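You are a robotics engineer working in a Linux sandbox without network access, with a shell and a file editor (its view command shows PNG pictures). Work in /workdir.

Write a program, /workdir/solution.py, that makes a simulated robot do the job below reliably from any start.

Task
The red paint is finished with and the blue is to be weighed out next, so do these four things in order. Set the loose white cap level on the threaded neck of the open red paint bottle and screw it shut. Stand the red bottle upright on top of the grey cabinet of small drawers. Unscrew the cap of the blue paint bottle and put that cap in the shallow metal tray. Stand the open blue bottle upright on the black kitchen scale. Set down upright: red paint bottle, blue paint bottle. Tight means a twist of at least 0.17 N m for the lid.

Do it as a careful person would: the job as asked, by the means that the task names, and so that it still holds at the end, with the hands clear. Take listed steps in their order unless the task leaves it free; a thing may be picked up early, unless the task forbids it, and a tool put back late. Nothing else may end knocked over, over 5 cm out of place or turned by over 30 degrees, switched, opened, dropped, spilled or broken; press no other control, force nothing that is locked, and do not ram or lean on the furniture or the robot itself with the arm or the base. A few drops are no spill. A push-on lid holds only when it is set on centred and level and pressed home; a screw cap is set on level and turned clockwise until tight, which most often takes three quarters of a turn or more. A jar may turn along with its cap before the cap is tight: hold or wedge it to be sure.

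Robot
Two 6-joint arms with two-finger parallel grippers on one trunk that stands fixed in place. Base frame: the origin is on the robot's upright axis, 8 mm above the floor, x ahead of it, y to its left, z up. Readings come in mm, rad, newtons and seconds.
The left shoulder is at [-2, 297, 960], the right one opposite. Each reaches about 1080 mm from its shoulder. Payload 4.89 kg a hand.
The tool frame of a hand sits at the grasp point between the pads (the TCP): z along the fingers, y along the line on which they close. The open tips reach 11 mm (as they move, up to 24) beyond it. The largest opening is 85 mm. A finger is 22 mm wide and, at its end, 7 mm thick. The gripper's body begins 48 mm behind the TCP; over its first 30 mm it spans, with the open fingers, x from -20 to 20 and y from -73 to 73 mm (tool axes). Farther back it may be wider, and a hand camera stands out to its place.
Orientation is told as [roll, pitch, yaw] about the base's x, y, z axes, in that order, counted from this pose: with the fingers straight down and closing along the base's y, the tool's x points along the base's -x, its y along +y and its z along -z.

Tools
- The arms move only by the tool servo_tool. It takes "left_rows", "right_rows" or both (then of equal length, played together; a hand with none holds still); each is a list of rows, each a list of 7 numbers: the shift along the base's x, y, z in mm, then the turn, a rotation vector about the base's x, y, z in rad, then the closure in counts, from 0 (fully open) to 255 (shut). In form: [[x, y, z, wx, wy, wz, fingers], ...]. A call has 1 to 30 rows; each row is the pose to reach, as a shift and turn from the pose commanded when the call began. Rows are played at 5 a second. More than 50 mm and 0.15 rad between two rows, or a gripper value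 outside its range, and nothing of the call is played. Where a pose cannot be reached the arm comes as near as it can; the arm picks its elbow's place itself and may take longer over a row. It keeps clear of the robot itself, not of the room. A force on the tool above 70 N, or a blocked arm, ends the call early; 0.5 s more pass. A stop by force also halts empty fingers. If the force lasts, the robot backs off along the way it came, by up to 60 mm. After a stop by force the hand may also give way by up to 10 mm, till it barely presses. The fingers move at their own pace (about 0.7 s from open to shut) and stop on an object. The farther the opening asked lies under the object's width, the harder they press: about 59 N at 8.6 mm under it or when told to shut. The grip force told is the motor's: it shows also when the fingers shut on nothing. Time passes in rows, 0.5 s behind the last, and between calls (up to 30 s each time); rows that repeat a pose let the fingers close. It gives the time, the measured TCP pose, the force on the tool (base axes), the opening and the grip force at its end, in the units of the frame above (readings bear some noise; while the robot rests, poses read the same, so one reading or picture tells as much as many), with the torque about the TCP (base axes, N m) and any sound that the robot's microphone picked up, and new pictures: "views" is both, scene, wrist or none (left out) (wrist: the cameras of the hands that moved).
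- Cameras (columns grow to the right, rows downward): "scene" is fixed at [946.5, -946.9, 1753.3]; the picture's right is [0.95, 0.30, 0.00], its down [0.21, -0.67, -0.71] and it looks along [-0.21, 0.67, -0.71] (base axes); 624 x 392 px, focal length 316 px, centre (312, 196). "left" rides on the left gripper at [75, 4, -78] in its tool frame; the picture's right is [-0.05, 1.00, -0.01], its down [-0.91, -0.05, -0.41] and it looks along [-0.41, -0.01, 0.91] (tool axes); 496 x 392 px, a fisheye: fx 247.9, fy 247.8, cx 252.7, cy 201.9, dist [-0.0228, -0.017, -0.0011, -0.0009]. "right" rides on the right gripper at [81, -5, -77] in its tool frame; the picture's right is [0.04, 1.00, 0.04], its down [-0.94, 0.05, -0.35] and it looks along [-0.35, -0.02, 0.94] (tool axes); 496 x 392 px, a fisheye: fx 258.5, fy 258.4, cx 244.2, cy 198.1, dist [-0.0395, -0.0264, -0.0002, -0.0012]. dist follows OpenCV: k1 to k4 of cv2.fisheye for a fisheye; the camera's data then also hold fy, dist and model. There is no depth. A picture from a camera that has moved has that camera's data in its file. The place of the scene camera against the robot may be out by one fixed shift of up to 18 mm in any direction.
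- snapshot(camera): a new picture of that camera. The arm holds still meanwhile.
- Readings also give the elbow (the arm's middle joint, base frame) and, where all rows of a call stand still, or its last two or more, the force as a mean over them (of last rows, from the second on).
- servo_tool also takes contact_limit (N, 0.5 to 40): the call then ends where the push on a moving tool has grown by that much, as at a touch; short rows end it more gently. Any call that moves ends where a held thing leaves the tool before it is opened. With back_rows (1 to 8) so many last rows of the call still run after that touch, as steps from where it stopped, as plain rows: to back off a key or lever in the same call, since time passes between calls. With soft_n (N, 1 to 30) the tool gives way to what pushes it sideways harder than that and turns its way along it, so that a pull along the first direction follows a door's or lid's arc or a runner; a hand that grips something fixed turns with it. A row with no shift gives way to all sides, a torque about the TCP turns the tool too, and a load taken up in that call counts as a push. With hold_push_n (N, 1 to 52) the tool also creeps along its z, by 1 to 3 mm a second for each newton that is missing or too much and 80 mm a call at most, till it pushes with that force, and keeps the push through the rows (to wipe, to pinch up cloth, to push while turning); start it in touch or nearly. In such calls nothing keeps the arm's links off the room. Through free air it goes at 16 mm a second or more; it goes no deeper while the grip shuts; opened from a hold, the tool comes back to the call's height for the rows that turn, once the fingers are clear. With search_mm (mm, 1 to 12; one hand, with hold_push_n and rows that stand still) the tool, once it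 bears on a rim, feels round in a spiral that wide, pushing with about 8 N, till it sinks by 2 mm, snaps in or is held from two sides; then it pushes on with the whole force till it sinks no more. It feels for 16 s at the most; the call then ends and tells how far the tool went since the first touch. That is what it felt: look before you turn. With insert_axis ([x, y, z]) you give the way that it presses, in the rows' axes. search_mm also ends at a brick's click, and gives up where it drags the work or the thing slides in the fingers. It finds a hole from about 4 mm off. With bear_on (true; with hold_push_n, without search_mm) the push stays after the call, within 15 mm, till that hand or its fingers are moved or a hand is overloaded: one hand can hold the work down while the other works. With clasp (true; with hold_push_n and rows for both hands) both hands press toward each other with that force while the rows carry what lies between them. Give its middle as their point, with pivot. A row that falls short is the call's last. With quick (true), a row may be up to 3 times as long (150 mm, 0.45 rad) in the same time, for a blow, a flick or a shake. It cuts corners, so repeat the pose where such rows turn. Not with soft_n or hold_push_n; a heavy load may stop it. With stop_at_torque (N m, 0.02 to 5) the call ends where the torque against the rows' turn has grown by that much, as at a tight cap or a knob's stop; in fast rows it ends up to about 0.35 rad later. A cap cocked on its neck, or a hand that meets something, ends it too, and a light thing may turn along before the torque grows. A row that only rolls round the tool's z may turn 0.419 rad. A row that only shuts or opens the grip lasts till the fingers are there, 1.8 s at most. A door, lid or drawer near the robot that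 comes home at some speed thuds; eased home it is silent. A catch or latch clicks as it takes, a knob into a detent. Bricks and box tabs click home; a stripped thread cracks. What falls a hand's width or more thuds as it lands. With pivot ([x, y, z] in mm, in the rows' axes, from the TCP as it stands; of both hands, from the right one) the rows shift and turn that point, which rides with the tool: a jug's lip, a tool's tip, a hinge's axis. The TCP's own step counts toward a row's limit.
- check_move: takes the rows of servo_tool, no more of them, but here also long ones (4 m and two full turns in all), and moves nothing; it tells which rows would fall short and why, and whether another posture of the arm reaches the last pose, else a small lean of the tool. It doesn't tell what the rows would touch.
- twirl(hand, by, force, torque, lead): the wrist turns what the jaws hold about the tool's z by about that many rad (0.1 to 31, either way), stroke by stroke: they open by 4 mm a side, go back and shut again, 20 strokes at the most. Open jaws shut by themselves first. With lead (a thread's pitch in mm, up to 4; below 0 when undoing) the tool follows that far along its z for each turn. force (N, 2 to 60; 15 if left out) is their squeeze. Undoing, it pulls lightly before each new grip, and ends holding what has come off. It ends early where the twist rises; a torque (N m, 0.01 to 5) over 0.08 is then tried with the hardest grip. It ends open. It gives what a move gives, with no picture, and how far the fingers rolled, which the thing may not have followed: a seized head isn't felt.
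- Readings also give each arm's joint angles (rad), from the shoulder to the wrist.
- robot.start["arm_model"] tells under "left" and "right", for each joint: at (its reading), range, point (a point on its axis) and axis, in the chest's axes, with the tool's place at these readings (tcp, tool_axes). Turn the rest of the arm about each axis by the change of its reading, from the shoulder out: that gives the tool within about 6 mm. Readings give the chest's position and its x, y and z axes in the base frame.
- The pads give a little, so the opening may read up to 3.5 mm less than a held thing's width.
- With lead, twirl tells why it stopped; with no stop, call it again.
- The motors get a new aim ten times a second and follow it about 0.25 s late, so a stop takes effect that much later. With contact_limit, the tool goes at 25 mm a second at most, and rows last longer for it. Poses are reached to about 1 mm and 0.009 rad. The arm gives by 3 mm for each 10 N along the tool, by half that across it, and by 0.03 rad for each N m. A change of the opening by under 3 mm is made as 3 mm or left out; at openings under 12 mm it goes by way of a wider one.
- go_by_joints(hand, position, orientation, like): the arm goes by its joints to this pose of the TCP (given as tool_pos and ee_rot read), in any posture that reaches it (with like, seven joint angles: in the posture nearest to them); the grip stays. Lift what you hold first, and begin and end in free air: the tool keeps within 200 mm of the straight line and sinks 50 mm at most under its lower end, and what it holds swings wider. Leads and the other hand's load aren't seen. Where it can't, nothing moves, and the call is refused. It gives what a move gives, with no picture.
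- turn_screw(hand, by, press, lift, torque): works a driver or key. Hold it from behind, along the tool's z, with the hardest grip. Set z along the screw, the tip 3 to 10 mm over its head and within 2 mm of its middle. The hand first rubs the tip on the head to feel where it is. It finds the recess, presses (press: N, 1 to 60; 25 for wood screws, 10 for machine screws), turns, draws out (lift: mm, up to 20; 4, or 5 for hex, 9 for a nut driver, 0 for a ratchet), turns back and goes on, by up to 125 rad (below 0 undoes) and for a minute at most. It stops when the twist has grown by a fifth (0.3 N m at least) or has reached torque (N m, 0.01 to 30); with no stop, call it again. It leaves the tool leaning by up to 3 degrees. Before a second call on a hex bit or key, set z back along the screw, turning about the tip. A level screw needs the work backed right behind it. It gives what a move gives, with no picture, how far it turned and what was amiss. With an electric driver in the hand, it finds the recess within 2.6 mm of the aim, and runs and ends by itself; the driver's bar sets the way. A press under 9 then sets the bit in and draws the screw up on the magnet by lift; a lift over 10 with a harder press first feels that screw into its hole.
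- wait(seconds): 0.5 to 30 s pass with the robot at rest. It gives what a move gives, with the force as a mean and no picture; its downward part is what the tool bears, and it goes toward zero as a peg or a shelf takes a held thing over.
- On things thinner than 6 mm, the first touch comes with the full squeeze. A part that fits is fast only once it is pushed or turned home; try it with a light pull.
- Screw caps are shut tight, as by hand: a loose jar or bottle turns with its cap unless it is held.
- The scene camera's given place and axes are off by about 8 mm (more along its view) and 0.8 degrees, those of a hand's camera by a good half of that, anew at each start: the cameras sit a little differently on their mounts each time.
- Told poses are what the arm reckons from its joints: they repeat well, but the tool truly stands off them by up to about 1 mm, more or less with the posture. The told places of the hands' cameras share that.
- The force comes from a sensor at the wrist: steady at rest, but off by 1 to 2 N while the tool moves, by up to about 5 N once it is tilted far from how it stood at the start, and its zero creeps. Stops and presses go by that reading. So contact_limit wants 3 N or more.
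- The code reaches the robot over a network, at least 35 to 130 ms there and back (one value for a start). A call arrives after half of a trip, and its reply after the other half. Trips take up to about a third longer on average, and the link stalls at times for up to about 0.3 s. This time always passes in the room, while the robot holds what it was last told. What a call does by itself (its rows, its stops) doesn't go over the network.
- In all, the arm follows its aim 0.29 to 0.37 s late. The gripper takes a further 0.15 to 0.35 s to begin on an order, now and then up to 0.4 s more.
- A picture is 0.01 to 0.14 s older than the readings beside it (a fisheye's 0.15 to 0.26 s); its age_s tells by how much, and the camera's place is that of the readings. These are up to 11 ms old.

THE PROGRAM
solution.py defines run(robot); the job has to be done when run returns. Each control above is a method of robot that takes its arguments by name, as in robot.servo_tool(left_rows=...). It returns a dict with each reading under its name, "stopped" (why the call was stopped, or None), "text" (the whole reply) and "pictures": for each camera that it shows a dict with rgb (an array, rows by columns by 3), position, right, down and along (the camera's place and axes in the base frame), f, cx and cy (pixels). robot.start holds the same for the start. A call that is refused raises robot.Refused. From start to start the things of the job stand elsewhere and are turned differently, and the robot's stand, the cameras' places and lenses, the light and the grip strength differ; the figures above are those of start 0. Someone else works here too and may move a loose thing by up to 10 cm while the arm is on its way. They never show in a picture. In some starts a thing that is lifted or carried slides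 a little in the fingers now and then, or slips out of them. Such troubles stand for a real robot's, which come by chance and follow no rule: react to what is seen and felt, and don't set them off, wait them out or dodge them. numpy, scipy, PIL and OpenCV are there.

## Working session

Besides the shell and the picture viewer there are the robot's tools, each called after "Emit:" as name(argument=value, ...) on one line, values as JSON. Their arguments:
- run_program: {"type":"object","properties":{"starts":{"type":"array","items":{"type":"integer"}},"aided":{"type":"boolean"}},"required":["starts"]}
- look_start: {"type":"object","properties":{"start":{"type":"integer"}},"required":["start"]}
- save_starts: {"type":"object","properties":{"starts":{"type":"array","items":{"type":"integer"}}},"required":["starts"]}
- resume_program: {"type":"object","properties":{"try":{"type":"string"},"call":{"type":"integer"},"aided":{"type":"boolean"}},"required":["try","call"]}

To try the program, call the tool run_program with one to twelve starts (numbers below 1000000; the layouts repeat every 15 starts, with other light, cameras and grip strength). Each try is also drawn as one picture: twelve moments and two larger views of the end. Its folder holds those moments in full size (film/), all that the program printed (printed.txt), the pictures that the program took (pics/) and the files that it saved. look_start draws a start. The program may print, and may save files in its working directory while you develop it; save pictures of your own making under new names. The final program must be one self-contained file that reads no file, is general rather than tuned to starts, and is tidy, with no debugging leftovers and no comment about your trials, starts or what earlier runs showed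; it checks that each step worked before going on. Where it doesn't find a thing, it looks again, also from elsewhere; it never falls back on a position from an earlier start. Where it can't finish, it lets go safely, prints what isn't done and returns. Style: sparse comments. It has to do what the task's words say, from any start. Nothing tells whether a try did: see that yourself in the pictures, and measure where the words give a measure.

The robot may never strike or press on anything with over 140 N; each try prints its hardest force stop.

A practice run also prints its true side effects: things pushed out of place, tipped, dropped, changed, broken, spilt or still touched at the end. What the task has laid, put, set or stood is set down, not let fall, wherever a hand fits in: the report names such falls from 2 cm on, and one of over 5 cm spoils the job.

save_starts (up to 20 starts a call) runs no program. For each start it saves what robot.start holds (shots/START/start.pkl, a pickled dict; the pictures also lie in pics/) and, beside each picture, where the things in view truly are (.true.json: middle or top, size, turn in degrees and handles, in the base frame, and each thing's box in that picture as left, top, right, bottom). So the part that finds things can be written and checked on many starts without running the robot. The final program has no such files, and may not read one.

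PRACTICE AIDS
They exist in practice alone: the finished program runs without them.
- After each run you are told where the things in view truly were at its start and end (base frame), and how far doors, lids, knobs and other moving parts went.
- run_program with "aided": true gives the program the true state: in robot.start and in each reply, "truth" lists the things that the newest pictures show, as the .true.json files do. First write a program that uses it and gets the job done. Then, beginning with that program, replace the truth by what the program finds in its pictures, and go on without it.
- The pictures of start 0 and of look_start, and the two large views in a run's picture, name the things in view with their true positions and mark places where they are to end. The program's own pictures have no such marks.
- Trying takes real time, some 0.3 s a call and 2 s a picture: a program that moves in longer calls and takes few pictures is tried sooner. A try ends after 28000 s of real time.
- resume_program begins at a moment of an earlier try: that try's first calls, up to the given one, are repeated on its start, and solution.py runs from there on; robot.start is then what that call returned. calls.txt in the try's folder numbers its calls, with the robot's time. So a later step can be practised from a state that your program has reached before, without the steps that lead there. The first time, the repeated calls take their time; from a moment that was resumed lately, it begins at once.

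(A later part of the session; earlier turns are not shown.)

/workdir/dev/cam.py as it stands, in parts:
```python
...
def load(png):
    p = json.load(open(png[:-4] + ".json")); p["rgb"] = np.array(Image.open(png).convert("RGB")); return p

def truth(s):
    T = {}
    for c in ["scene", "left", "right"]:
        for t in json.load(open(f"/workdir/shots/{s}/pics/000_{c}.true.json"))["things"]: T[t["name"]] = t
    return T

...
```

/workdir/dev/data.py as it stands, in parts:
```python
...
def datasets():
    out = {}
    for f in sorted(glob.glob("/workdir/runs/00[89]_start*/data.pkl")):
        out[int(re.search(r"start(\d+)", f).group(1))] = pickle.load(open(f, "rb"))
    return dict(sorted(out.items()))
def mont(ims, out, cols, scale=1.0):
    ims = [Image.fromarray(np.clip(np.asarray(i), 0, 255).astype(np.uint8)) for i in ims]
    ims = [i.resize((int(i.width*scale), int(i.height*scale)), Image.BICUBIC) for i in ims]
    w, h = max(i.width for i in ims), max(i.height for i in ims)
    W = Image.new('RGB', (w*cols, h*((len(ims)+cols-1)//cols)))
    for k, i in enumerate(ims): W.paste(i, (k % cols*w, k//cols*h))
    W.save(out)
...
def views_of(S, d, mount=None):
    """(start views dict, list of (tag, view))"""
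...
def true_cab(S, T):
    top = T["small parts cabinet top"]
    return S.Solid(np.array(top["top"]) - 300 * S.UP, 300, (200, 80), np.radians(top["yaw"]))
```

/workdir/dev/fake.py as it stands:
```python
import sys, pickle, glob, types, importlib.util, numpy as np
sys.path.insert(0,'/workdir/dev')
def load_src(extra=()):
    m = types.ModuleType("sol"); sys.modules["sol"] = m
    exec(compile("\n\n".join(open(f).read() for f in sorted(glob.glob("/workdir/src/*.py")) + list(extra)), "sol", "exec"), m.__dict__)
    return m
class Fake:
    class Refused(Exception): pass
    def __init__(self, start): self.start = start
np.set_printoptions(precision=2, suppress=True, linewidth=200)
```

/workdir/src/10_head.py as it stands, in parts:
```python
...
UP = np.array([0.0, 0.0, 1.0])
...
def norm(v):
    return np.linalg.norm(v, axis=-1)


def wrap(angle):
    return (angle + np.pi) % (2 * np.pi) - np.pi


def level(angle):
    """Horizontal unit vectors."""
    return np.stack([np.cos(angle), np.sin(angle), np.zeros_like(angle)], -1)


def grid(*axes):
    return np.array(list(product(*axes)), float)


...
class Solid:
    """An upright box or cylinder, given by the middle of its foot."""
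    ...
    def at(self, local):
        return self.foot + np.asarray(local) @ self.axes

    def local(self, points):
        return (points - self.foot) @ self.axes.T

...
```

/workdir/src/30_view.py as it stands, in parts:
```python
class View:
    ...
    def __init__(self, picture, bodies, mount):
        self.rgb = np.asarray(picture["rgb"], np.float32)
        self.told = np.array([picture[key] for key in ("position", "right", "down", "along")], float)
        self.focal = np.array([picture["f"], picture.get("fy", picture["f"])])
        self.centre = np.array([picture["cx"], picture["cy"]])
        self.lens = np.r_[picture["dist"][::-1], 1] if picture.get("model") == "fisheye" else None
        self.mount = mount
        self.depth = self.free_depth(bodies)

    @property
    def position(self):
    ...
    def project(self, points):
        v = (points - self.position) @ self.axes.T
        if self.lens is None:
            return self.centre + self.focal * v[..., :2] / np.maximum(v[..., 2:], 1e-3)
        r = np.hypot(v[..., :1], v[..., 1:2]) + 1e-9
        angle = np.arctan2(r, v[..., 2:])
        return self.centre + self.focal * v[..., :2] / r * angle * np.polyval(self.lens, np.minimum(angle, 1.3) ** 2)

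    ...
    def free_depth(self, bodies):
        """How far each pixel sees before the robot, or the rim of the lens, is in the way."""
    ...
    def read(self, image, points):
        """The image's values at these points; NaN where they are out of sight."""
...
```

View /workdir/tmp/m.png

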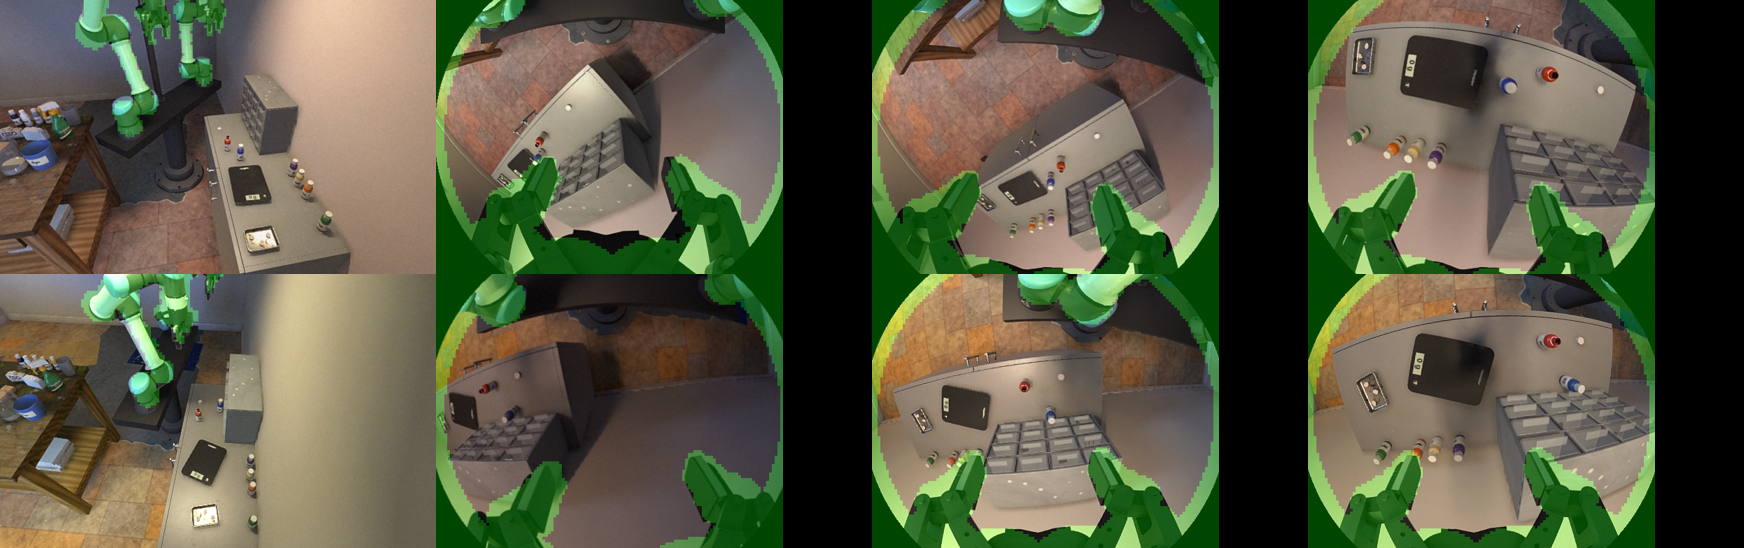

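```bash
cd /workdir && python3 - <<'EOF'
import sys; sys.path.insert(0,'dev')
from data import *
import cv2, warnings; warnings.simplefilter('ignore')
S=load_src(); D=datasets()
def plane(us,vs,f): 
    U,V=np.meshgrid(us,vs); return f(U,V)
front=[];top=[];cnt=[];sc=[];tr=[]
for s,d in D.items():
    first,vs=views_of(S,d); T=d['truth']; cab=true_cab(S,T)
    for tag,v in vs[:2]:
        front.append(v.read(v.rgb,cab.at(plane(np.arange(-240,240,1.),np.arange(330,-30,-1.),lambda U,V:np.stack([U,0*U-80,V],-1)))))
        top.append(v.read(v.rgb,cab.at(plane(np.arange(-240,240,1.),np.arange(120,-120,-1.),lambda U,V:np.stack([U,V,0*U+300],-1)))))
    for tag,v in vs[:3]:
        cnt.append(v.read(v.rgb,cab.at(plane(np.arange(-300,800,1.25),np.arange(150,-400,-1.25),lambda U,V:np.stack([U,V,0*U],-1)))))
    k=T['kitchen scale']; so=S.Solid(np.array(k['centre'])-9*S.UP,18,yaw=np.radians(k['yaw']))
    for tag,v in vs[1:3]:
        sc.append(v.read(v.rgb,so.at(plane(np.arange(-120,120,.666),np.arange(140,-140,-.666),lambda U,V:np.stack([U,V,0*U+18],-1)))))
    p=so.local(np.array(T['kitchen scale pan']['top'])); 
    k=T['scrap tray']; so=S.Solid(np.array(k['centre'])-11*S.UP,22,yaw=np.radians(k['yaw']))
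    print(s,p,T['kitchen scale']['size'], np.degrees(cab.yaw), cab.foot)
    for tag,v in vs[2:4]:
        tr.append(v.read(v.rgb,so.at(plane(np.arange(-90,90,.5),np.arange(70,-70,-.5),lambda U,V:np.stack([U,V,0*U+22],-1)))))
a=[np.nan_to_num(np.nanmedian(np.array(x),0))*1.3 for x in (front,top,cnt,sc,tr)]
W=np.zeros((900,1400,3))
W[:360,:480]=a[0]; W[:240,490:970]=a[1]; W[400:400+a[2].shape[0],:a[2].shape[1]]=a[2]; W[:a[3].shape[0],1000:1000+a[3].shape[1]]=a[3]; W[500:780,1000:1360]=a[4]
mont([W],'tmp/m.png',1)
EOF
```

```text
0 [-0.05 17.8  18.  ] [170.0, 220.0, 18.0] -45.0 [756.  82. 792.]
1 [-0.67 17.79 18.  ] [170.0, 220.0, 18.0] -44.0 [738.  84. 801.]
2 [ 0.74 17.7  18.  ] [170.0, 220.0, 18.0] -85.0 [ 637. -396.  806.]
3 [ 1.14 17.65 18.  ] [170.0, 220.0, 18.0] -46.0 [777.  77. 794.]
4 [ 0.73 18.01 18.  ] [170.0, 220.0, 18.0] -50.0 [761.  -9. 797.]
5 [-0.14 18.03 18.  ] [170.0, 220.0, 18.0] -88.0 [ 641. -420.  806.]
6 [-0.05 17.8  18.  ] [170.0, 220.0, 18.0] -44.0 [712. 145. 793.]
7 [-0.3  17.26 18.  ] [170.0, 220.0, 18.0] -88.0 [ 668. -400.  804.]
8 [-0.73 18.01 18.  ] [170.0, 220.0, 18.0] -51.0 [718.  25. 793.]
9 [ 0.36 17.8  18.  ] [170.0, 220.0, 18.0] -48.00000000000001 [796.  48. 806.]
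10 [-0.06 18.03 18.  ] [170.0, 220.0, 18.0] -86.0 [ 656. -392.  796.]
11 [-0.11 18.36 18.  ] [170.0, 220.0, 18.0] -49.0 [737. 109. 799.]
13 [ 0.74 17.7  18.  ] [170.0, 220.0, 18.0] -90.0 [ 649. -458.  807.]
14 [ 0.81 18.01 18.  ] [170.0, 220.0, 18.0] -51.0 [720.  39. 801.]
```

View /workdir/tmp/m.png

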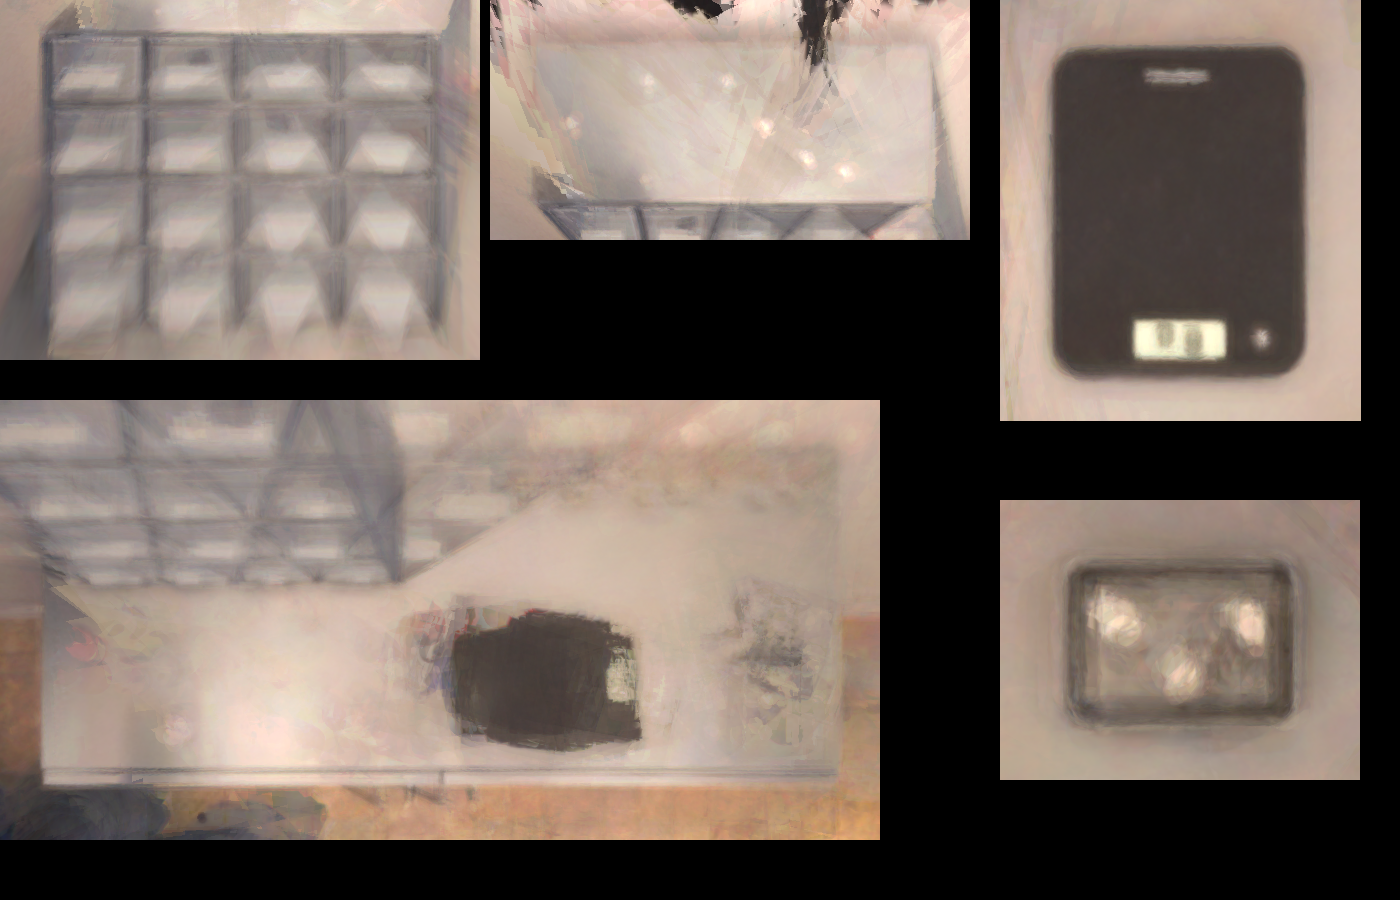

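```bash
cd /workdir && python3 - <<'EOF'
import re
s=open('src/30_view.py').read()
s=s.replace("""        self.depth = self.free_depth(bodies)
""","""        self.depth = self.free_depth(bodies)
        self.edge_maps = {}
""")
s+='''
    def edges(self, blur):
        """Edge strength and doubled direction, so that the two sides of a line add up."""
        if blur not in self.edge_maps:
            shade = cv2.GaussianBlur(np.log(self.rgb + 15), None, 0.8)
            slope = cv2.Sobel(shade, -1, 1, 0) + 1j * cv2.Sobel(shade, -1, 0, 1)
            size = (np.abs(slope) ** 2).mean(-1)
            doubled = (slope ** 2).mean(-1) / (np.sqrt(size + 0.01) * (np.sqrt(size) + 0.4))
            self.edge_maps[blur] = cv2.GaussianBlur(np.float32(np.dstack([doubled.real, doubled.imag])), None, blur)
        return self.edge_maps[blur]

    def edge_match(self, dashes, blur):
        """How well the picture's edges run along these short lines, from -1 to 1."""
        ends = self.project(dashes)
        way = (ends[..., 1, :] - ends[..., 0, :]) @ [1, 1j] + 1e-9
        edge = self.read(self.edges(blur), dashes[..., 0, :]) @ [1, 1j]
        return np.nan_to_num(-np.real(edge * np.conj(way) / way))
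'''
open('src/30_view.py','w').write(s)
EOF
cat > src/40_find.py <<'EOF'
def placed(points, places):
    """A model's points, stood at each [x, y, z, yaw]."""
    turns = Rotation.from_rotvec(places[:, 3:4] * UP).inv().as_matrix()
    return (places[:, None, :3] + points.reshape(-1, 3) @ turns).reshape(len(places), *points.shape)


def dashed(lines, step):
    dashes = []
    for a, b in np.array(lines, float):
        count = int(np.ceil(norm(b - a) / step))
        dashes += [(p, p + (b - a) / norm(b - a)) for p in a + (np.arange(count)[:, None] + 0.5) / count * (b - a)]
    return np.array(dashes)


def scored(score, places):
    return np.concatenate([score(part) for part in np.array_split(places, len(places) // 2000 + 1)])


def climb(score, place, steps, rounds=4):
    """The best place near this one and its score, by ever finer lattices."""
    offsets = grid(*[np.arange(-2, 3) * step if step else [0] for step in steps])
    for _ in range(rounds):
        scores = score(place + offsets)
        place, offsets = place + offsets[scores.argmax()], offsets / 2
    return place, scores.max()


def peaks(places, scores, count, apart):
    best = []
    for _ in range(count):
        best.append(places[scores.argmax()])
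        scores = np.where(norm(places[:, :2] - best[-1][:2]) < apart, -np.inf, scores)
    return best


def cabinet_score(views, step, blur):
    w, d, h = 197, 80, 300
    lines = [[(u, -d, 0), (u, -d, h)] for u in np.linspace(-w, w, 5)]
    lines += [[(-w, -d, z), (w, -d, z)] for z in np.linspace(0, h, 5)] + [[(-w, d, h), (w, d, h)]]
    for u in (-w, w):
        lines += [[(u, -d, z), (u, d, z)] for z in (0, h)] + [[(u, d, 0), (u, d, h)]]
    model = dashed(lines, step)
    faces = np.array([(0, -1, 0), (0, 0, 1), (-1, 0, 0), (1, 0, 0)])
    levels = np.array([d, h, w, w])
    on_face = np.abs(model[:, 0] @ faces.T - levels) < 0.1

    def score(places):
        dashes, total = placed(model, places), 0
        normals = placed(faces, places) - places[:, None, :3]
        for view in views:
            facing = np.einsum("cfi,ci->cf", normals, view.position - places[:, :3]) > levels + 40
            total += (view.edge_match(dashes, blur) * (facing @ on_face.T)).mean(-1)
        return total / len(views)
    return score


def find_cabinet(views, height):
    places = grid(np.arange(250, 1100, 24), np.arange(-900, 900, 24), [height], np.arange(-np.pi, np.pi, 0.11))
    ahead = (places[:, :2] * level(places[:, 3] + np.pi / 2)[:, :2]).sum(-1)
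    places = places[(ahead > 400) & (norm(places[:, :2]) < 1100)]
    rough, fine = cabinet_score(views, 100, 3), cabinet_score(views, 25, 1.2)
    guesses = [climb(rough, place, (8, 8, 0, 0.04), 2)[0] for place in peaks(places, scored(rough, places), 15, 40)]
    fits = sorted((climb(fine, place, (5, 5, 5, 0.015), 2) for place in guesses), key=lambda fit: -fit[1])
    return fits
EOF
cat > dev/t_cab.py <<'EOF'
import sys; sys.path.insert(0,'dev')
from data import *
import cam, time
S=load_src()
for s in map(int, sys.argv[1:]):
    d=dict(start=pickle.load(open(f'shots/{s}/start.pkl','rb')))
    first,_=views_of(S,d); cab=true_cab(S,cam.truth(s))
    t=time.time(); fits=S.find_cabinet(list(first.values()),800)
    p,sc=fits[0]; other=[x for q,x in fits if S.norm(q[:2]-p[:2])>40]
    print(s,cab.local(p[:3]),np.degrees(S.wrap(p[3]-cab.yaw)).round(1),round(sc,3),round(other[0],3),round(time.time()-t,1))
EOF
python3 dev/t_cab.py $(seq 0 19)
```

```text
0 [-1.06 -3.89  8.  ] 0.4 0.255 0.17 6.2
1 [-2.88 -2.78 -6.  ] -0.1 0.244 0.152 5.1
2 [-10.28 -25.7  -18.5 ] 4.6 0.145 0.132 5.6
3 [ 0.43 -4.59 -1.5 ] -0.5 0.222 0.146 5.8
4 [ 1.33 -3.08  0.5 ] 0.9 0.256 0.158 5.5
5 [  6.19   5.29 -11.  ] 0.2 0.229 0.175 5.8
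6 [-3.52  0.77  4.5 ] 0.5 0.21 0.142 5.6
7 [  5.38  10.82 -19.  ] -0.2 0.245 0.193 5.5
8 [-2.37 -4.52  4.5 ] 0.3 0.233 0.142 5.5
9 [-1.6  10.18 -6.  ] -0.4 0.24 0.152 5.3
10 [-5.91 -5.6   4.  ] 0.1 0.256 0.184 5.7
11 [-10.14  -7.09  16.  ] 1.1 0.205 0.139 5.2
12 [-2.86 -6.17  0.  ] 0.1 0.238 0.142 5.7
13 [-14.5  -5.    5.5] 2.2 0.169 0.149 5.6
14 [-2.09  2.98 -1.  ] -0.1 0.233 0.158 5.9
15 [-1.41 -2.83  0.5 ] -0.2 0.2 0.126 6.1
16 [ 5.    2.74 -8.5 ] -0.2 0.222 0.152 6.2
17 [11.42 10.04 -1.  ] -0.2 0.189 0.135 5.7
18 [-1.3  -6.39  8.5 ] -0.5 0.252 0.157 5.7
19 [-13.15  -7.89   8.  ] -0.5 0.2 0.132 5.8
```

```bash
cd /workdir && cat > dev/t_cab2.py <<'EOF'
import sys; sys.path.insert(0,'dev')
from data import *
S=load_src(); D=datasets()
for s,d in D.items():
    first,vs=views_of(S,d); cab=true_cab(S,d['truth'])
    views=[v for t,v in vs[:3]]
    fine=S.cabinet_score(views[:2],25,1.2); rough=S.cabinet_score(views[:2],50,4)
    g=np.r_[cab.foot,cab.yaw]+[15,-20,10,0.06]
    p=S.climb(rough,g,(10,10,8,0.04),2)[0]
    p,sc=S.climb(fine,p,(4,4,4,0.012),3)
    alt=max(S.climb(fine,np.r_[cab.at([k*98,0,0]),cab.yaw],(4,4,4,0.012),3)[1] for k in(-1,1))
    print(s,cab.local(p[:3]),np.degrees(S.wrap(p[3]-cab.yaw)).round(1),round(sc,3),round(alt,3))
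EOF
python3 dev/t_cab2.py
python3 - <<'EOF'
import sys; sys.path.insert(0,'dev')
from data import *
import cv2, warnings; warnings.simplefilter('ignore')
S=load_src(); D=datasets()
ims=[]
for c in ('red','blue'):
  for s,d in D.items():
    first,vs=views_of(S,d); T=d['truth']
    foot=np.array(T[c+' paint bottle']['centre'])-49*S.UP
    v=dict(vs)[c]
    ray=foot+50*S.UP-v.position; side=np.cross(ray,S.UP); side/=S.norm(side); up=np.cross(side,ray); up/=S.norm(up)
    U,V=np.meshgrid(np.arange(-32,32,.5),np.arange(65,-55,-.5))
    ims.append(np.nan_to_num(v.read(v.rgb,foot+50*S.UP+U[...,None]*side+V[...,None]*up)))
mont(ims,'tmp/m.png',14)
EOF
```

```text
0 [ 2.83  2.83 -1.  ] 0.2 0.236 0.185
1 [ 7.09  1.29 -9.  ] 0.3 0.271 0.212
2 [ 3.69  7.71 -8.  ] 0.1 0.293 0.21
3 [  1.36   2.85 -13.  ] -1.1 0.245 0.169
4 [ 1.93  2.3  -4.  ] -0.6 0.277 0.197
5 [ 1.   -0.03 -2.  ] 0.1 0.234 0.175
6 [ -1.32   5.68 -11.  ] -0.3 0.247 0.188
7 [ 1.93 -2.07 -9.  ] -0.3 0.267 0.186
8 [-1.07  3.44 -5.  ] -0.3 0.248 0.179
9 [ 6.91  3.19 -2.  ] -0.9 0.289 0.196
10 [-1.86  2.13 -3.  ] 0.0 0.268 0.184
11 [ 1.77  5.09 -7.  ] -0.9 0.235 0.171
13 [-3.  4. -7.] 0.3 0.258 0.19
14 [ 4.52 -2.37 -3.  ] -0.3 0.252 0.184
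```

View /workdir/tmp/m.png

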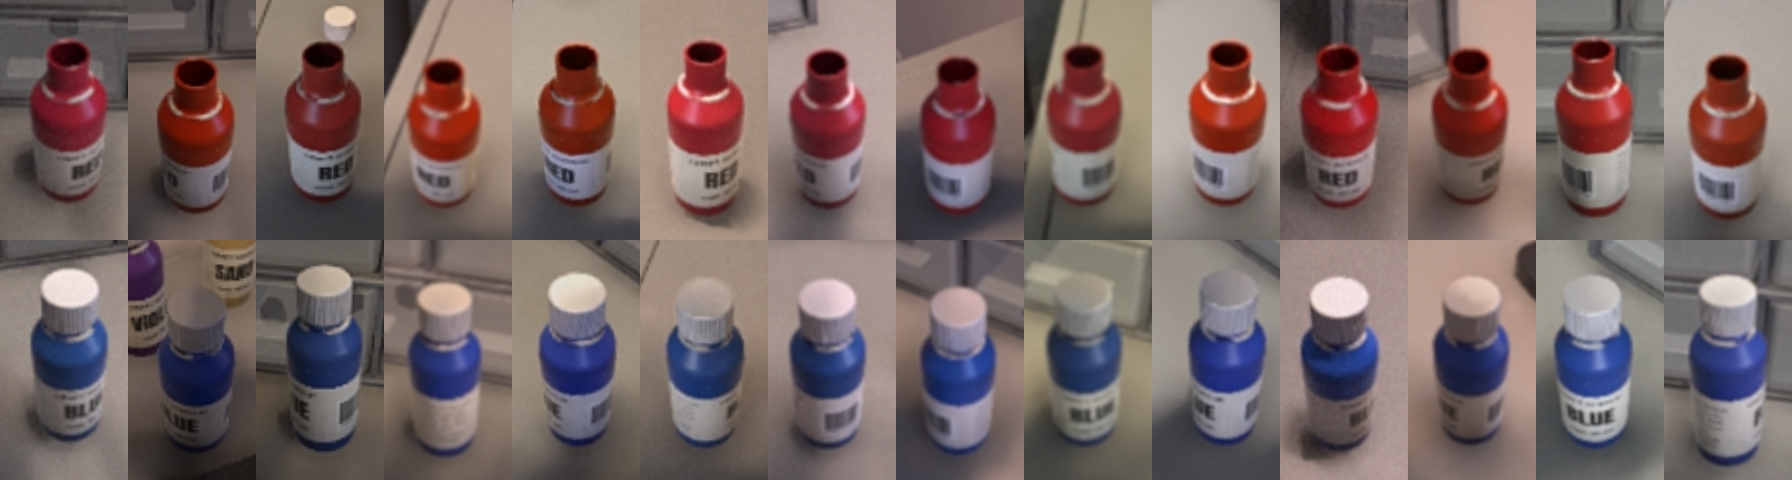

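```bash
cd /workdir && cat > dev/t_col.py <<'EOF'
import sys; sys.path.insert(0,'dev')
from data import *
import cv2, warnings, colorsys; warnings.simplefilter('ignore')
S=load_src(); D=datasets()
names=['red','orange','sand','green','blue','violet']
def hs(c):
    h,s,v=colorsys.rgb_to_hsv(*c); return (h*360+60)%360-60,s
for s,d in D.items():
    first,vs=views_of(S,d); T=d['truth']; cab=true_cab(S,T)
    for label,views in (('hand',[v for t,v in vs[:3]]),('scene',[first['scene']])):
        row=[]
        pts=cab.at(S.grid(np.arange(-230,730,15),np.arange(-300,-100,15),[0]))
        grey=np.nanmedian(np.vstack([v.read(v.rgb,pts) for v in views]),0)
        for n in names:
            if n+' paint bottle' not in T: row.append('      -     '); continue
            foot=np.array(T[n+' paint bottle']['centre'])-49*S.UP
            P=foot+S.grid(np.arange(-18,19,3),np.arange(-18,19,3),[55,62,70])
            c=np.vstack([v.read(v.rgb,P) for v in views]); c=c[~np.isnan(c[:,0])]
            cn=c/grey; sat=1-cn.min(1)/cn.max(1); k=sat>np.percentile(sat,60)
            a=hs(np.median(c[k],0)); b=hs(np.median(cn[k],0))
            row.append('%4d/%4d %.2f'%(a[0],b[0],b[1]))
        print('%2d %5s'%(s,label),' | '.join(row), (grey/grey[1]), int(grey[1]))
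print([k for k in T if 'bottle' in k])
EOF
python3 dev/t_col.py
```

```text
 0  hand   -8/ -11 0.69 |    9/   9 0.66 |   26/  30 0.27 |   95/ 102 0.55 |  222/ 221 0.65 |       -      [1.09 1.   0.95] 127
 0 scene   -3/ -10 0.68 |   15/  10 0.53 |   33/  29 0.23 |   92/ 111 0.33 |  220/ 223 0.65 |       -      [1.07 1.   0.84] 145
 1  hand    9/  10 0.88 |   21/  25 0.95 |   34/  44 0.45 |   96/ 106 0.59 |  230/ 228 0.71 |  295/ 273 0.53 [1.16 1.   0.91] 108
 1 scene    2/   0 0.60 |   17/  19 0.66 |   31/  38 0.30 |   96/ 111 0.43 |  230/ 227 0.58 |  285/ 264 0.45 [1.12 1.   0.92] 131
 2  hand    3/   0 0.66 |   18/  19 0.70 |   33/  40 0.25 |   95/ 110 0.47 |  226/ 225 0.67 |       -      [1.13 1.   0.87] 118
 2 scene   21/   4 0.22 |   38/  34 0.14 |   45/  52 0.10 |   43/  46 0.10 |   56/ 207 0.10 |       -      [1.07 1.   0.82] 132
 3  hand    9/  10 0.83 |   21/  24 0.82 |   34/  43 0.41 |   93/ 109 0.48 |  233/ 229 0.64 |       -      [1.15 1.   0.88] 131
 3 scene   11/   9 0.68 |   22/  22 0.75 |   40/  42 0.37 |  100/ 108 0.50 |  233/ 232 0.56 |       -      [1.05 1.   0.89] 128
 4  hand   12/  13 0.85 |   25/  27 0.91 |   38/  42 0.41 |  103/ 114 0.48 |  233/ 231 0.63 |       -      [1.09 1.   0.89] 130
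 4 scene   10/   8 0.73 |   22/  23 0.77 |   35/  39 0.35 |   99/ 116 0.41 |  231/ 230 0.66 |       -      [1.09 1.   0.86] 137
 5  hand   -2/  -6 0.67 |   13/  13 0.66 |   29/  36 0.30 |   88/ 101 0.51 |  223/ 222 0.65 |  -59/ 269 0.43 [1.15 1.   0.89] 136
 5 scene    5/   3 0.67 |   21/  20 0.59 |   37/  41 0.25 |   92/ 111 0.34 |  225/ 226 0.63 |  293/ 267 0.41 [1.08 1.   0.87] 141
 6  hand   -6/  -9 0.67 |    9/  10 0.64 |       -      |   90/ 103 0.47 |  227/ 224 0.64 |       -      [1.14 1.   0.96] 124
 6 scene   -3/ -12 0.45 |   11/   8 0.47 |       -      |   51/  86 0.14 |  247/ 232 0.34 |       -      [1.1 1.  0.9] 122
 7  hand   -4/  -7 0.73 |   12/  13 0.66 |   25/  35 0.29 |   91/ 105 0.52 |  228/ 225 0.67 |       -      [1.18 1.   0.92] 139
 7 scene   -5/  -9 0.74 |   14/  15 0.67 |   29/  35 0.30 |   88/ 100 0.53 |  224/ 224 0.71 |       -      [1.14 1.   0.89] 144
 8  hand    0/  -6 0.63 |   16/  13 0.62 |   34/  30 0.25 |   91/ 106 0.42 |  220/ 224 0.60 |       -      [1.07 1.   0.82] 148
 8 scene   -3/  -7 0.66 |   12/  12 0.66 |   26/  28 0.29 |   98/ 112 0.44 |  227/ 227 0.71 |       -      [1.11 1.   0.9 ] 127
 9  hand   10/  10 0.83 |   23/  24 0.87 |   37/  41 0.38 |  109/ 114 0.50 |  230/ 229 0.63 |  281/ 273 0.51 [1.05 1.   0.95] 140
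 9 scene    5/   4 0.75 |   17/  19 0.83 |   31/  38 0.39 |   94/ 106 0.53 |  231/ 229 0.68 |  296/ 272 0.50 [1.14 1.   0.9 ] 162
10  hand   -1/  -1 0.79 |   15/  17 0.85 |   29/  38 0.38 |   95/ 103 0.63 |  227/ 225 0.73 |       -      [1.14 1.   0.97] 128
10 scene    4/   1 0.59 |   17/  18 0.64 |   33/  38 0.30 |   86/ 105 0.32 |  227/ 225 0.52 |       -      [1.1  1.   0.91] 131
11  hand    6/   6 0.76 |   18/  22 0.84 |   31/  41 0.42 |       -      |  232/ 228 0.67 |       -      [1.18 1.   0.93] 147
11 scene   13/ -57 0.08 |   27/  28 0.63 |   32/  34 0.21 |       -      |  234/ 229 0.44 |       -      [1.1  1.   0.87] 159
13  hand    2/   1 0.73 |   19/  19 0.76 |   37/  37 0.32 |  103/ 107 0.49 |  225/ 225 0.66 |       -      [1.02 1.   0.94] 150
13 scene    2/   2 0.59 |   15/  19 0.24 |   20/  31 0.14 |   38/  74 0.12 |  265/ 228 0.18 |       -      [1.11 1.   0.98] 145
14  hand   10/  10 0.75 |   24/  25 0.75 |   39/  44 0.27 |  108/ 117 0.38 |  231/ 230 0.61 |       -      [1.05 1.   0.96] 147
14 scene    6/   5 0.70 |   19/  21 0.72 |   33/  40 0.31 |  101/ 113 0.40 |  231/ 229 0.68 |       -      [1.1  1.   0.95] 146
['red paint bottle', 'blue paint bottle', 'green paint bottle', 'orange paint bottle', 'sand paint bottle']
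```

```bash
cd /workdir && cat > src/45_round.py <<'EOF'
# Bodies of revolution: (from height, radius, to height, radius, shade); a shade of 0 is background.
BOTTLE = [(0, 17, 7, 18, 1), (7, 18, 28, 18, 0), (28, 18, 49, 18, 0), (49, 18, 68, 18, 1),
          (68, 18, 75, 15, 1), (75, 15, 80, 10, 1), (80, 9.5, 98, 9.5, 1)]
CAPPED_BOTTLE = BOTTLE[:-1] + [(80, 9.5, 86, 9.5, 1), (86, 12, 102, 12, 0)]
CAP = [(0, 12, 16, 12, 1), (16, 12, 16, 12, 2)]


def rings(shape, foot, axis):
    across = np.linalg.svd(axis[None])[2][1:]
    circle = level(np.arange(32) * np.pi / 16)[:, :2] @ across
    return np.array([np.vstack([foot + low * axis + a * circle, foot + high * axis + b * circle])
                     for low, a, high, b, _ in shape])


def likeness(view, image, shape, foot, axis, border):
    """A function that tells how much of the image round this place a body at a nearby place explains."""
    outline = view.project(rings(shape, foot, axis)).reshape(-1, 2)
    pad = max(4, border * view.focal[0] / norm(foot + shape[-1][2] / 2 * axis - view.position))
    low = np.maximum(outline.min(0) - pad, 0).astype(int)
    high = np.minimum(outline.max(0) + pad, image.shape[1::-1]).astype(int)
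    if (high - low).min() < 6:
        return lambda *place: 0.0
    window = np.s_[low[1]:high[1], low[0]:high[0]]
    near = np.zeros(image[window].shape[:2], np.uint8)
    hull = cv2.convexHull(np.int32(outline - low))
    cv2.polylines(cv2.fillConvexPoly(near, hull, 1), [hull], True, 1, int(2 * pad))
    used = (near > 0) & (view.depth[window] > norm(foot - view.position))
    if used.sum() < max(30, 0.3 * near.sum()):
        return lambda *place: 0.0
    y, x = np.divide(np.nonzero(used), np.array(used.shape)[:, None])
    ground = np.linalg.qr(np.stack([np.ones_like(x), x, y], -1))[0]
    values = cv2.GaussianBlur(image[window], None, 0.7)[used].reshape(len(x), -1)
    values = values - ground @ (ground.T @ values)
    zoom = int(np.clip(400 / (high - low).max(), 2, 6))

    def explained(foot, axis):
        canvas = np.zeros(np.multiply(used.shape, zoom), np.uint8)
        corners = np.int32(((view.project(rings(shape, foot, axis)) - low + 0.5) * zoom - 0.5) * 16)
        eye = (view.position - foot) @ axis
        for i in np.argsort([-abs(eye - (part[0] + part[2]) / 2) for part in shape]):
            cv2.fillConvexPoly(canvas, cv2.convexHull(corners[i]), shape[i][4], shift=4)
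        layers = [cv2.resize(np.float32(canvas == shade + 1), used.shape[::-1], interpolation=cv2.INTER_AREA)
                  for shade in range(max(part[4] for part in shape))]
        layers = np.stack([cv2.GaussianBlur(layer, None, 1.0)[used] for layer in layers], -1)
        layers = layers - ground @ (ground.T @ layers)
        return ((layers @ np.linalg.lstsq(layers, values, rcond=None)[0]) ** 2).sum() / ((values ** 2).sum() + 1e-9)
    return explained


def fit_round(pictures, shape, place, spreads, border=8):
    """Fit the parameters of place(), which gives a body's foot and axis, to (view, image) pairs."""
    spreads, best = np.array(spreads, float), np.zeros(len(spreads))
    for scale in (1, 0.3):
        judges = [likeness(view, image, shape, *place(best), border) for view, image in pictures]
        simplex = best + np.vstack([0 * spreads, np.diag(spreads * scale)])
        fit = minimize(lambda p: -np.mean([judge(*place(p)) for judge in judges]), best, method="Nelder-Mead",
                       options=dict(initial_simplex=simplex, xatol=0.1, fatol=1e-3, maxfev=60 * len(spreads)))
        best = fit.x
    return (*place(best), -fit.fun)


def chroma(view, grey):
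    """Saturation and hue, as a complex number for each pixel, with the counter taken for grey."""
    rgb = cv2.GaussianBlur(view.rgb, None, 0.6) / grey
    return (rgb @ np.exp(2j * np.pi * np.arange(3) / 3)) / (rgb.max(-1) + 0.05)


def paint_map(view, grey, colour):
    own = chroma(view, grey) / colour
    return np.float32(np.clip(own.real - 1.5 * np.abs(own.imag), 0.1, 0.85))
EOF
cat > dev/t_round.py <<'EOF'
import sys; sys.path.insert(0,'dev')
from data import *
import cv2, warnings, time; warnings.simplefilter('ignore')
S=load_src(); D=datasets()
def grey_of(v,cab):
    return np.nanmedian(v.read(v.rgb,cab.at(S.grid(np.arange(-230,730,15),np.arange(-300,-100,15),[0]))),0)
ims=[]
for s,d in D.items():
    first,vs=views_of(S,d); T=d['truth']; cab=true_cab(S,T); row=[]
    t=time.time()
    for c,shape in (('red',S.BOTTLE),('blue',S.CAPPED_BOTTLE)):
        foot=np.array(T[c+' paint bottle']['centre'])-49*S.UP
        v=dict(vs)[c]; grey=grey_of(v,cab)
        ch=S.chroma(v,grey); ch=np.float32(np.dstack([ch.real,ch.imag]))
        col=np.median(v.read(ch,foot+S.grid([-5,0,5],[-5,0,5],[50,60])),0)@[1,1j]
        pm=S.paint_map(v,grey,col)
        f,a,q=S.fit_round([(v,pm)],shape,lambda p:(foot+[*p,0],S.UP),[4,4])
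        row.append('%s %.2f'%((f-foot)[:2],q))
        px=v.project(foot+50*S.UP).astype(int); ims.append(cv2.getRectSubPix(np.dstack([pm]*3)*290,(100,130),tuple(map(float,px))))
    foot=np.array(T['lid0']['centre'])-8*S.UP
    for tag,v in vs[-4:]:
        f,a,q=S.fit_round([(v,np.log(v.rgb+15))],S.CAP,lambda p:(foot+[*p,0],S.UP),[4,4],5)
        row.append('%s %.2f'%((f-foot)[:2],q))
    print(s,*row,round(time.time()-t,1))
mont(ims,'tmp/m.png',14)
EOF
python3 dev/t_round.py
```

```text
0 [4.88 2.02] 0.85 [5.8  0.58] 0.88 [0.59 1.75] 0.99 [2.81 0.89] 0.95 [ 7.32 -7.31] 0.54 [ 6.71 -4.86] 0.50 0.2
1 [-1.39 -3.68] 0.81 [-3.05 -2.61] 0.87 [-3.76  0.41] 0.94 [6.33 3.24] 0.67 [ 4.93 -4.32] 0.97 [-0.28 -5.6 ] 0.90 0.2
2 [-0.07  4.79] 0.76 [ 5.36 -0.81] 0.90 [-0.88 -3.54] 0.96 [ 0.85 -2.93] 0.96 [1.85 1.82] 0.98 [ 2.5  -0.89] 0.92 0.1
3 [-0.62 -2.18] 0.72 [-1.88 -0.22] 0.82 [-1.9   3.38] 0.93 [-5.01 -1.51] 0.87 [ 0.53 -3.62] 0.98 [-3.5  -2.16] 0.91 0.2
4 [-1.65  1.86] 0.82 [0.53 2.47] 0.84 [-2.25 -0.93] 0.97 [-1.35 -1.02] 0.86 [ 0.53 -0.15] 0.98 [-0.61 -0.75] 0.93 0.2
5 [0.21 1.21] 0.87 [-0.17  0.31] 0.89 [-1.52  1.34] 0.84 [-2.53  0.57] 0.87 [-0.96 -1.68] 0.98 [-1.88 -0.88] 0.95 0.2
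6 [-0.43  2.31] 0.79 [-1.23  1.47] 0.85 [2.3  4.23] 0.95 [-3.31  0.97] 0.87 [-0.49 -3.65] 0.99 [-2.65 -0.61] 0.93 0.2
7 [-2.6  -2.38] 0.77 [-3.5  -1.26] 0.81 [-0.79  4.21] 0.95 [6.97 1.15] 0.67 [-1.9  -4.69] 0.99 [-4.85 -1.33] 0.94 0.2
8 [-3.8   0.76] 0.75 [0.1  3.31] 0.84 [1.33 1.98] 0.97 [-1.67  2.34] 0.87 [-1.91 -0.2 ] 0.99 [-1.5  1.8] 0.96 0.2
9 [2.8 5.5] 0.87 [5.31 3.28] 0.90 [-2.18 -4.68] 0.96 [ 4.44 -2.45] 0.82 [4.09 3.81] 0.99 [ 5.5  -1.74] 0.93 0.3
10 [0.58 2.45] 0.88 [1.63 1.05] 0.84 [1.26 3.42] 0.96 [-0.17  4.38] 0.96 [-0.52 -0.14] 0.99 [-0.93  1.39] 0.95 0.2
11 [1.26 1.48] 0.86 [1.79 0.4 ] 0.86 [1.66 1.23] 0.92 [-1.04  1.26] 0.81 [-1.42 -1.13] 0.98 [-1.01  0.84] 0.92 0.2
13 [1.23 2.81] 0.88 [-1.72  2.9 ] 0.92 [3.76 2.94] 0.95 [2.62 4.95] 0.95 [-2.45 -0.68] 0.98 [-1.27  3.19] 0.95 0.2
14 [ 3.33 -3.81] 0.84 [-2.3  -3.03] 0.89 [-3.88  4.91] 0.95 [4.02 4.34] 0.64 [ 3.37 -5.89] 0.98 [-3.35 -4.1 ] 0.97 0.2
```

View /workdir/tmp/m.png

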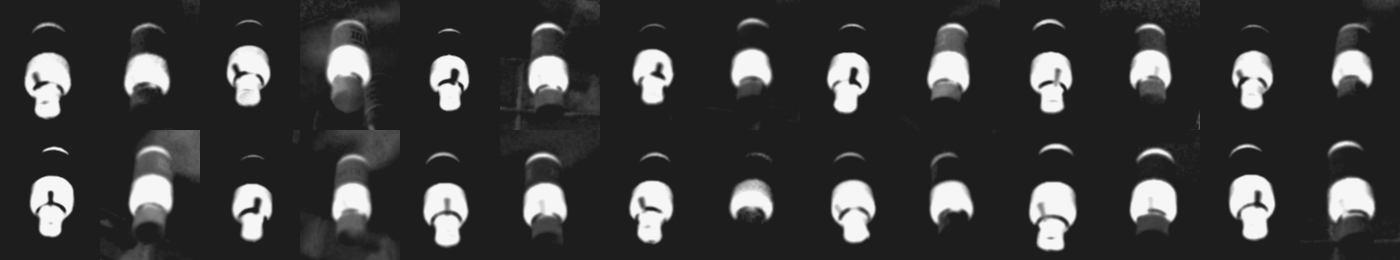

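```bash
cd /workdir && python3 - <<'EOF'
s=open('src/45_round.py').read()
old=s[s.index("def fit_round"):s.index("def chroma")]
new='''def fit_round(pictures, shape, place, spreads, border=8):
    """Fit the parameters of place(), which gives a body's foot and axis, to (view, image) pairs."""
    def misfit(parameters):
        return -np.mean([judge(*place(parameters)) for judge in judges])

    spreads = np.array(spreads, float)
    judges = [likeness(view, image, shape, *place(0 * spreads), border + spreads[0]) for view, image in pictures]
    best = min(grid(*[np.linspace(-1, 1, 5 if len(spreads) < 3 else 3)] * len(spreads)) * spreads, key=misfit)
    for scale in (0.4, 0.1):
        judges = [likeness(view, image, shape, *place(best), border) for view, image in pictures]
        simplex = best + np.vstack([0 * spreads, np.diag(spreads * scale)])
        fit = minimize(misfit, best, method="Nelder-Mead",
                       options=dict(initial_simplex=simplex, xatol=0.05, fatol=1e-3, maxfev=60 * len(spreads)))
        best = fit.x
    return (*place(best), -fit.fun)


'''
s=s.replace(old,new).replace("0.1, 0.85))","0.25, 0.8))")
open('src/45_round.py','w').write(s)
EOF
cat >> dev/data.py <<'EOF'
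def grey_of(S,v,cab):
    return np.nanmedian(v.read(v.rgb,cab.at(S.grid(np.arange(-230,730,15),np.arange(-300,-100,15),[0]))),0)
def paint_of(S,v,cab,foot):
    grey=grey_of(S,v,cab)
    ch=S.chroma(v,grey); ch=np.float32(np.dstack([ch.real,ch.imag]))
    col=np.nanmedian(v.read(ch,foot+S.grid([-5,0,5],[-5,0,5],[50,60])),0)@[1,1j]
    return S.paint_map(v,grey,col)
EOF
cat > dev/t_cal.py <<'EOF'
import sys; sys.path.insert(0,'dev')
from data import *
import cv2, warnings, time; warnings.simplefilter('ignore')
from scipy.optimize import least_squares
S=load_src(); D=datasets()
M={}
for s,d in D.items():
    mount=np.zeros(6)
    first,vs=views_of(S,d,mount); T=d['truth']; cab=true_cab(S,T); row=[]
    true=np.array(T['lid0']['centre'])-8*S.UP; foot=true.copy()
    views=[v for t,v in vs[-4:]]
    for it in range(2):
        fits=[S.fit_round([(v,np.log(v.rgb+15))],S.CAP,lambda p:(foot+[*p,0],S.UP),[8,8],5) for v in views]
        px=[v.project(f[0]+14*S.UP) for v,f in zip(views,fits)]
        def res(p):
            mount[:]=p[3:]
            return np.r_[np.ravel([v.project(p[:3]+14*S.UP)-q for v,q in zip(views,px)])/0.35, p[3:6]/2.5,p[6:]/0.005]
        r=least_squares(res,np.r_[foot,mount],x_scale=[1]*6+[.002]*3); res(r.x); foot=r.x[:3]
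    cov=np.sqrt(np.diag(np.linalg.inv(r.jac.T@r.jac)))
    for c,shape in (('red',S.BOTTLE),('blue',S.CAPPED_BOTTLE)):
        b=np.array(T[c+' paint bottle']['centre'])-49*S.UP
        v=dict(vs)[c]; pm=paint_of(S,v,cab,b)
        f,a,q=S.fit_round([(v,pm)],shape,lambda p:(b+[*p,0],S.UP),[8,8])
        away=(b-v.position)*[1,1,0]; away/=S.norm(away)
        row.append('%s %.2f'%(np.array([(f-b)@away,np.cross(away,f-b)[2]]),q))
    print(s,foot-true,mount[:3],np.degrees(mount[3:]),'rms %.2f'%(0.35*np.sqrt((r.fun[:8]**2).mean())),'minq %.2f'%min(f[2] for f in fits),*row)
    M[s]=mount.copy()
print(cov)
pickle.dump(M,open('tmp/mounts.pkl','wb'))
EOF
python3 dev/t_cal.py
```

```text
0 [ 0.18 -1.51 17.25] [1.25 2.37 0.17] [ 0.16 -0.18 -0.05] rms 0.31 minq 0.46 [ 8.41 -0.22] 0.83 [ 8.8  -0.66] 0.85
1 [ 0.89 -0.98 -0.64] [0.34 3.32 0.5 ] [ 0.23 -0.15 -0.07] rms 0.24 minq 0.87 [ 1.48 -0.81] 0.78 [ 1.21 -0.78] 0.91
2 [ 0.17 -0.45 -1.19] [ 0.68 -1.68 -0.64] [-0.19 -0.14 -0.07] rms 0.17 minq 0.93 [1.78 0.1 ] 0.73 [ 1.62 -1.13] 0.90
3 [-0.25  0.08 -0.77] [-1.71  2.99  0.05] [ 0.06  0.01 -0.04] rms 0.16 minq 0.88 [3.18 0.48] 0.69 [ 2.44 -0.21] 0.77
4 [-1.05  0.   -0.42] [ 0.12 -0.02  0.44] [ 0.1  -0.18 -0.1 ] rms 0.24 minq 0.85 [3.14 0.68] 0.78 [2.71 0.46] 0.86
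5 [-0.85 -0.02  0.06] [0.32 0.81 0.33] [0.11 0.01 0.01] rms 0.15 minq 0.84 [ 2.69 -0.21] 0.85 [1.67 0.28] 0.89
6 [ 1.45  0.05 -0.47] [-2.87  2.19 -0.64] [-0.09  0.21  0.05] rms 0.23 minq 0.88 [ 2.99 -1.42] 0.76 [ 2.42 -1.79] 0.83
7 [-0.51 -0.23 -1.29] [-0.67  2.95  0.35] [0.19 0.09 0.02] rms 0.22 minq 0.84 [1.38 0.53] 0.73 [0.57 0.  ] 0.86
8 [-0.15  0.66 -0.37] [-1.56 -0.09 -0.11] [-0.04  0.09  0.  ] rms 0.09 minq 0.87 [3.37 0.22] 0.71 [ 2.69 -0.44] 0.86
9 [0.31 0.14 0.24] [ 4.48 -1.15  0.17] [-0.07 -0.13  0.01] rms 0.20 minq 0.82 [ 2.08 -0.19] 0.84 [ 2.   -0.21] 0.89
10 [ 0.85  1.52 -1.97] [-0.21  0.55  0.38] [0.07 0.15 0.07] rms 0.13 minq 0.95 [2.37 1.73] 0.84 [1.4  1.36] 0.77
11 [ 0.3  -0.18 -0.54] [-1.29 -0.24  0.06] [0.03 0.13 0.04] rms 0.10 minq 0.81 [ 1.6  -0.47] 0.81 [ 1.35 -1.6 ] 0.81
13 [ 1.25  0.73 -1.39] [-2.74  0.43  0.69] [ 0.13  0.12 -0.02] rms 0.17 minq 0.95 [ 3.04 -0.26] 0.85 [2.   0.15] 0.89
14 [0.61 0.29 0.56] [-0.58  4.06  1.7 ] [ 0.4  -0.09 -0.09] rms 0.13 minq 0.84 [ 2.42 -0.26] 0.78 [ 3.86 -1.28] 0.87
[0.27 0.26 1.09 1.07 1.18 2.39 0.   0.   0.  ]
```

```bash
cd /workdir && cat > dev/t_prof.py <<'EOF'
import sys; sys.path.insert(0,'dev')
from data import *
import cv2, warnings, time; warnings.simplefilter('ignore')
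from scipy.optimize import minimize
S=load_src(); D=datasets(); M=pickle.load(open('tmp/mounts.pkl','rb'))
ims=[]
for s in (0,4,7):
    first,vs=views_of(S,D[s]); foot=np.array(D[s]['truth']['lid0']['centre'])
    for t,v in vs[-4:]: ims.append(cv2.getRectSubPix(v.rgb,(60,60),tuple(map(float,v.project(foot)))))
mont(ims,'tmp/m.png',12,2.2)
items=[]
for s,d in D.items():
    if s==0: continue
    first,vs=views_of(S,d,M[s]); T=d['truth']; cab=true_cab(S,T)
    for c in ('red','blue'):
        b=np.array(T[c+' paint bottle']['centre'])-49*S.UP
        for t,v in vs:
            if S.norm(v.position-b)<330 and not np.isnan(v.read(v.rgb,b+S.UP*np.array([[0],[50],[100]]))).any():
                items.append((c,v,paint_of(S,v,cab,b),b))
print(len(items))
def shapes(p):
    l0,l1,sh,mz,mr,nz,nr,top,r,cz=p
    B=[(0,r-1,l0,r,1),(l0,r,28,r,0),(28,r,l1,r,0),(l1,r,sh,r,1),(sh,r,mz,mr,1),(mz,mr,nz,nr,1),(nz,nr,top,nr,1)]
    return dict(red=B,blue=B[:-1]+[(nz,nr,cz,nr,1),(cz,12,102,12,0)])
def cost(p):
    sh=shapes(p)
    return -np.mean([S.likeness(v,pm,sh[c],b,S.UP,8)(b,S.UP) for c,v,pm,b in items])
p0=np.array([7,49,68,75,15,80,9.5,98,18,86.])
r=minimize(cost,p0,method='Nelder-Mead',options=dict(initial_simplex=p0+np.vstack([0*p0,np.diag([2,2,3,2,1,2,1,2,1,2])]),maxfev=500))
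print(cost(p0),r.fun,r.x)
EOF
python3 dev/t_prof.py
```

```text
73
-0.7569052077635973 -0.8381325136380835 [ 6.38 52.86 71.43 72.7  15.85 81.71  8.54 97.97 16.99 82.25]
```

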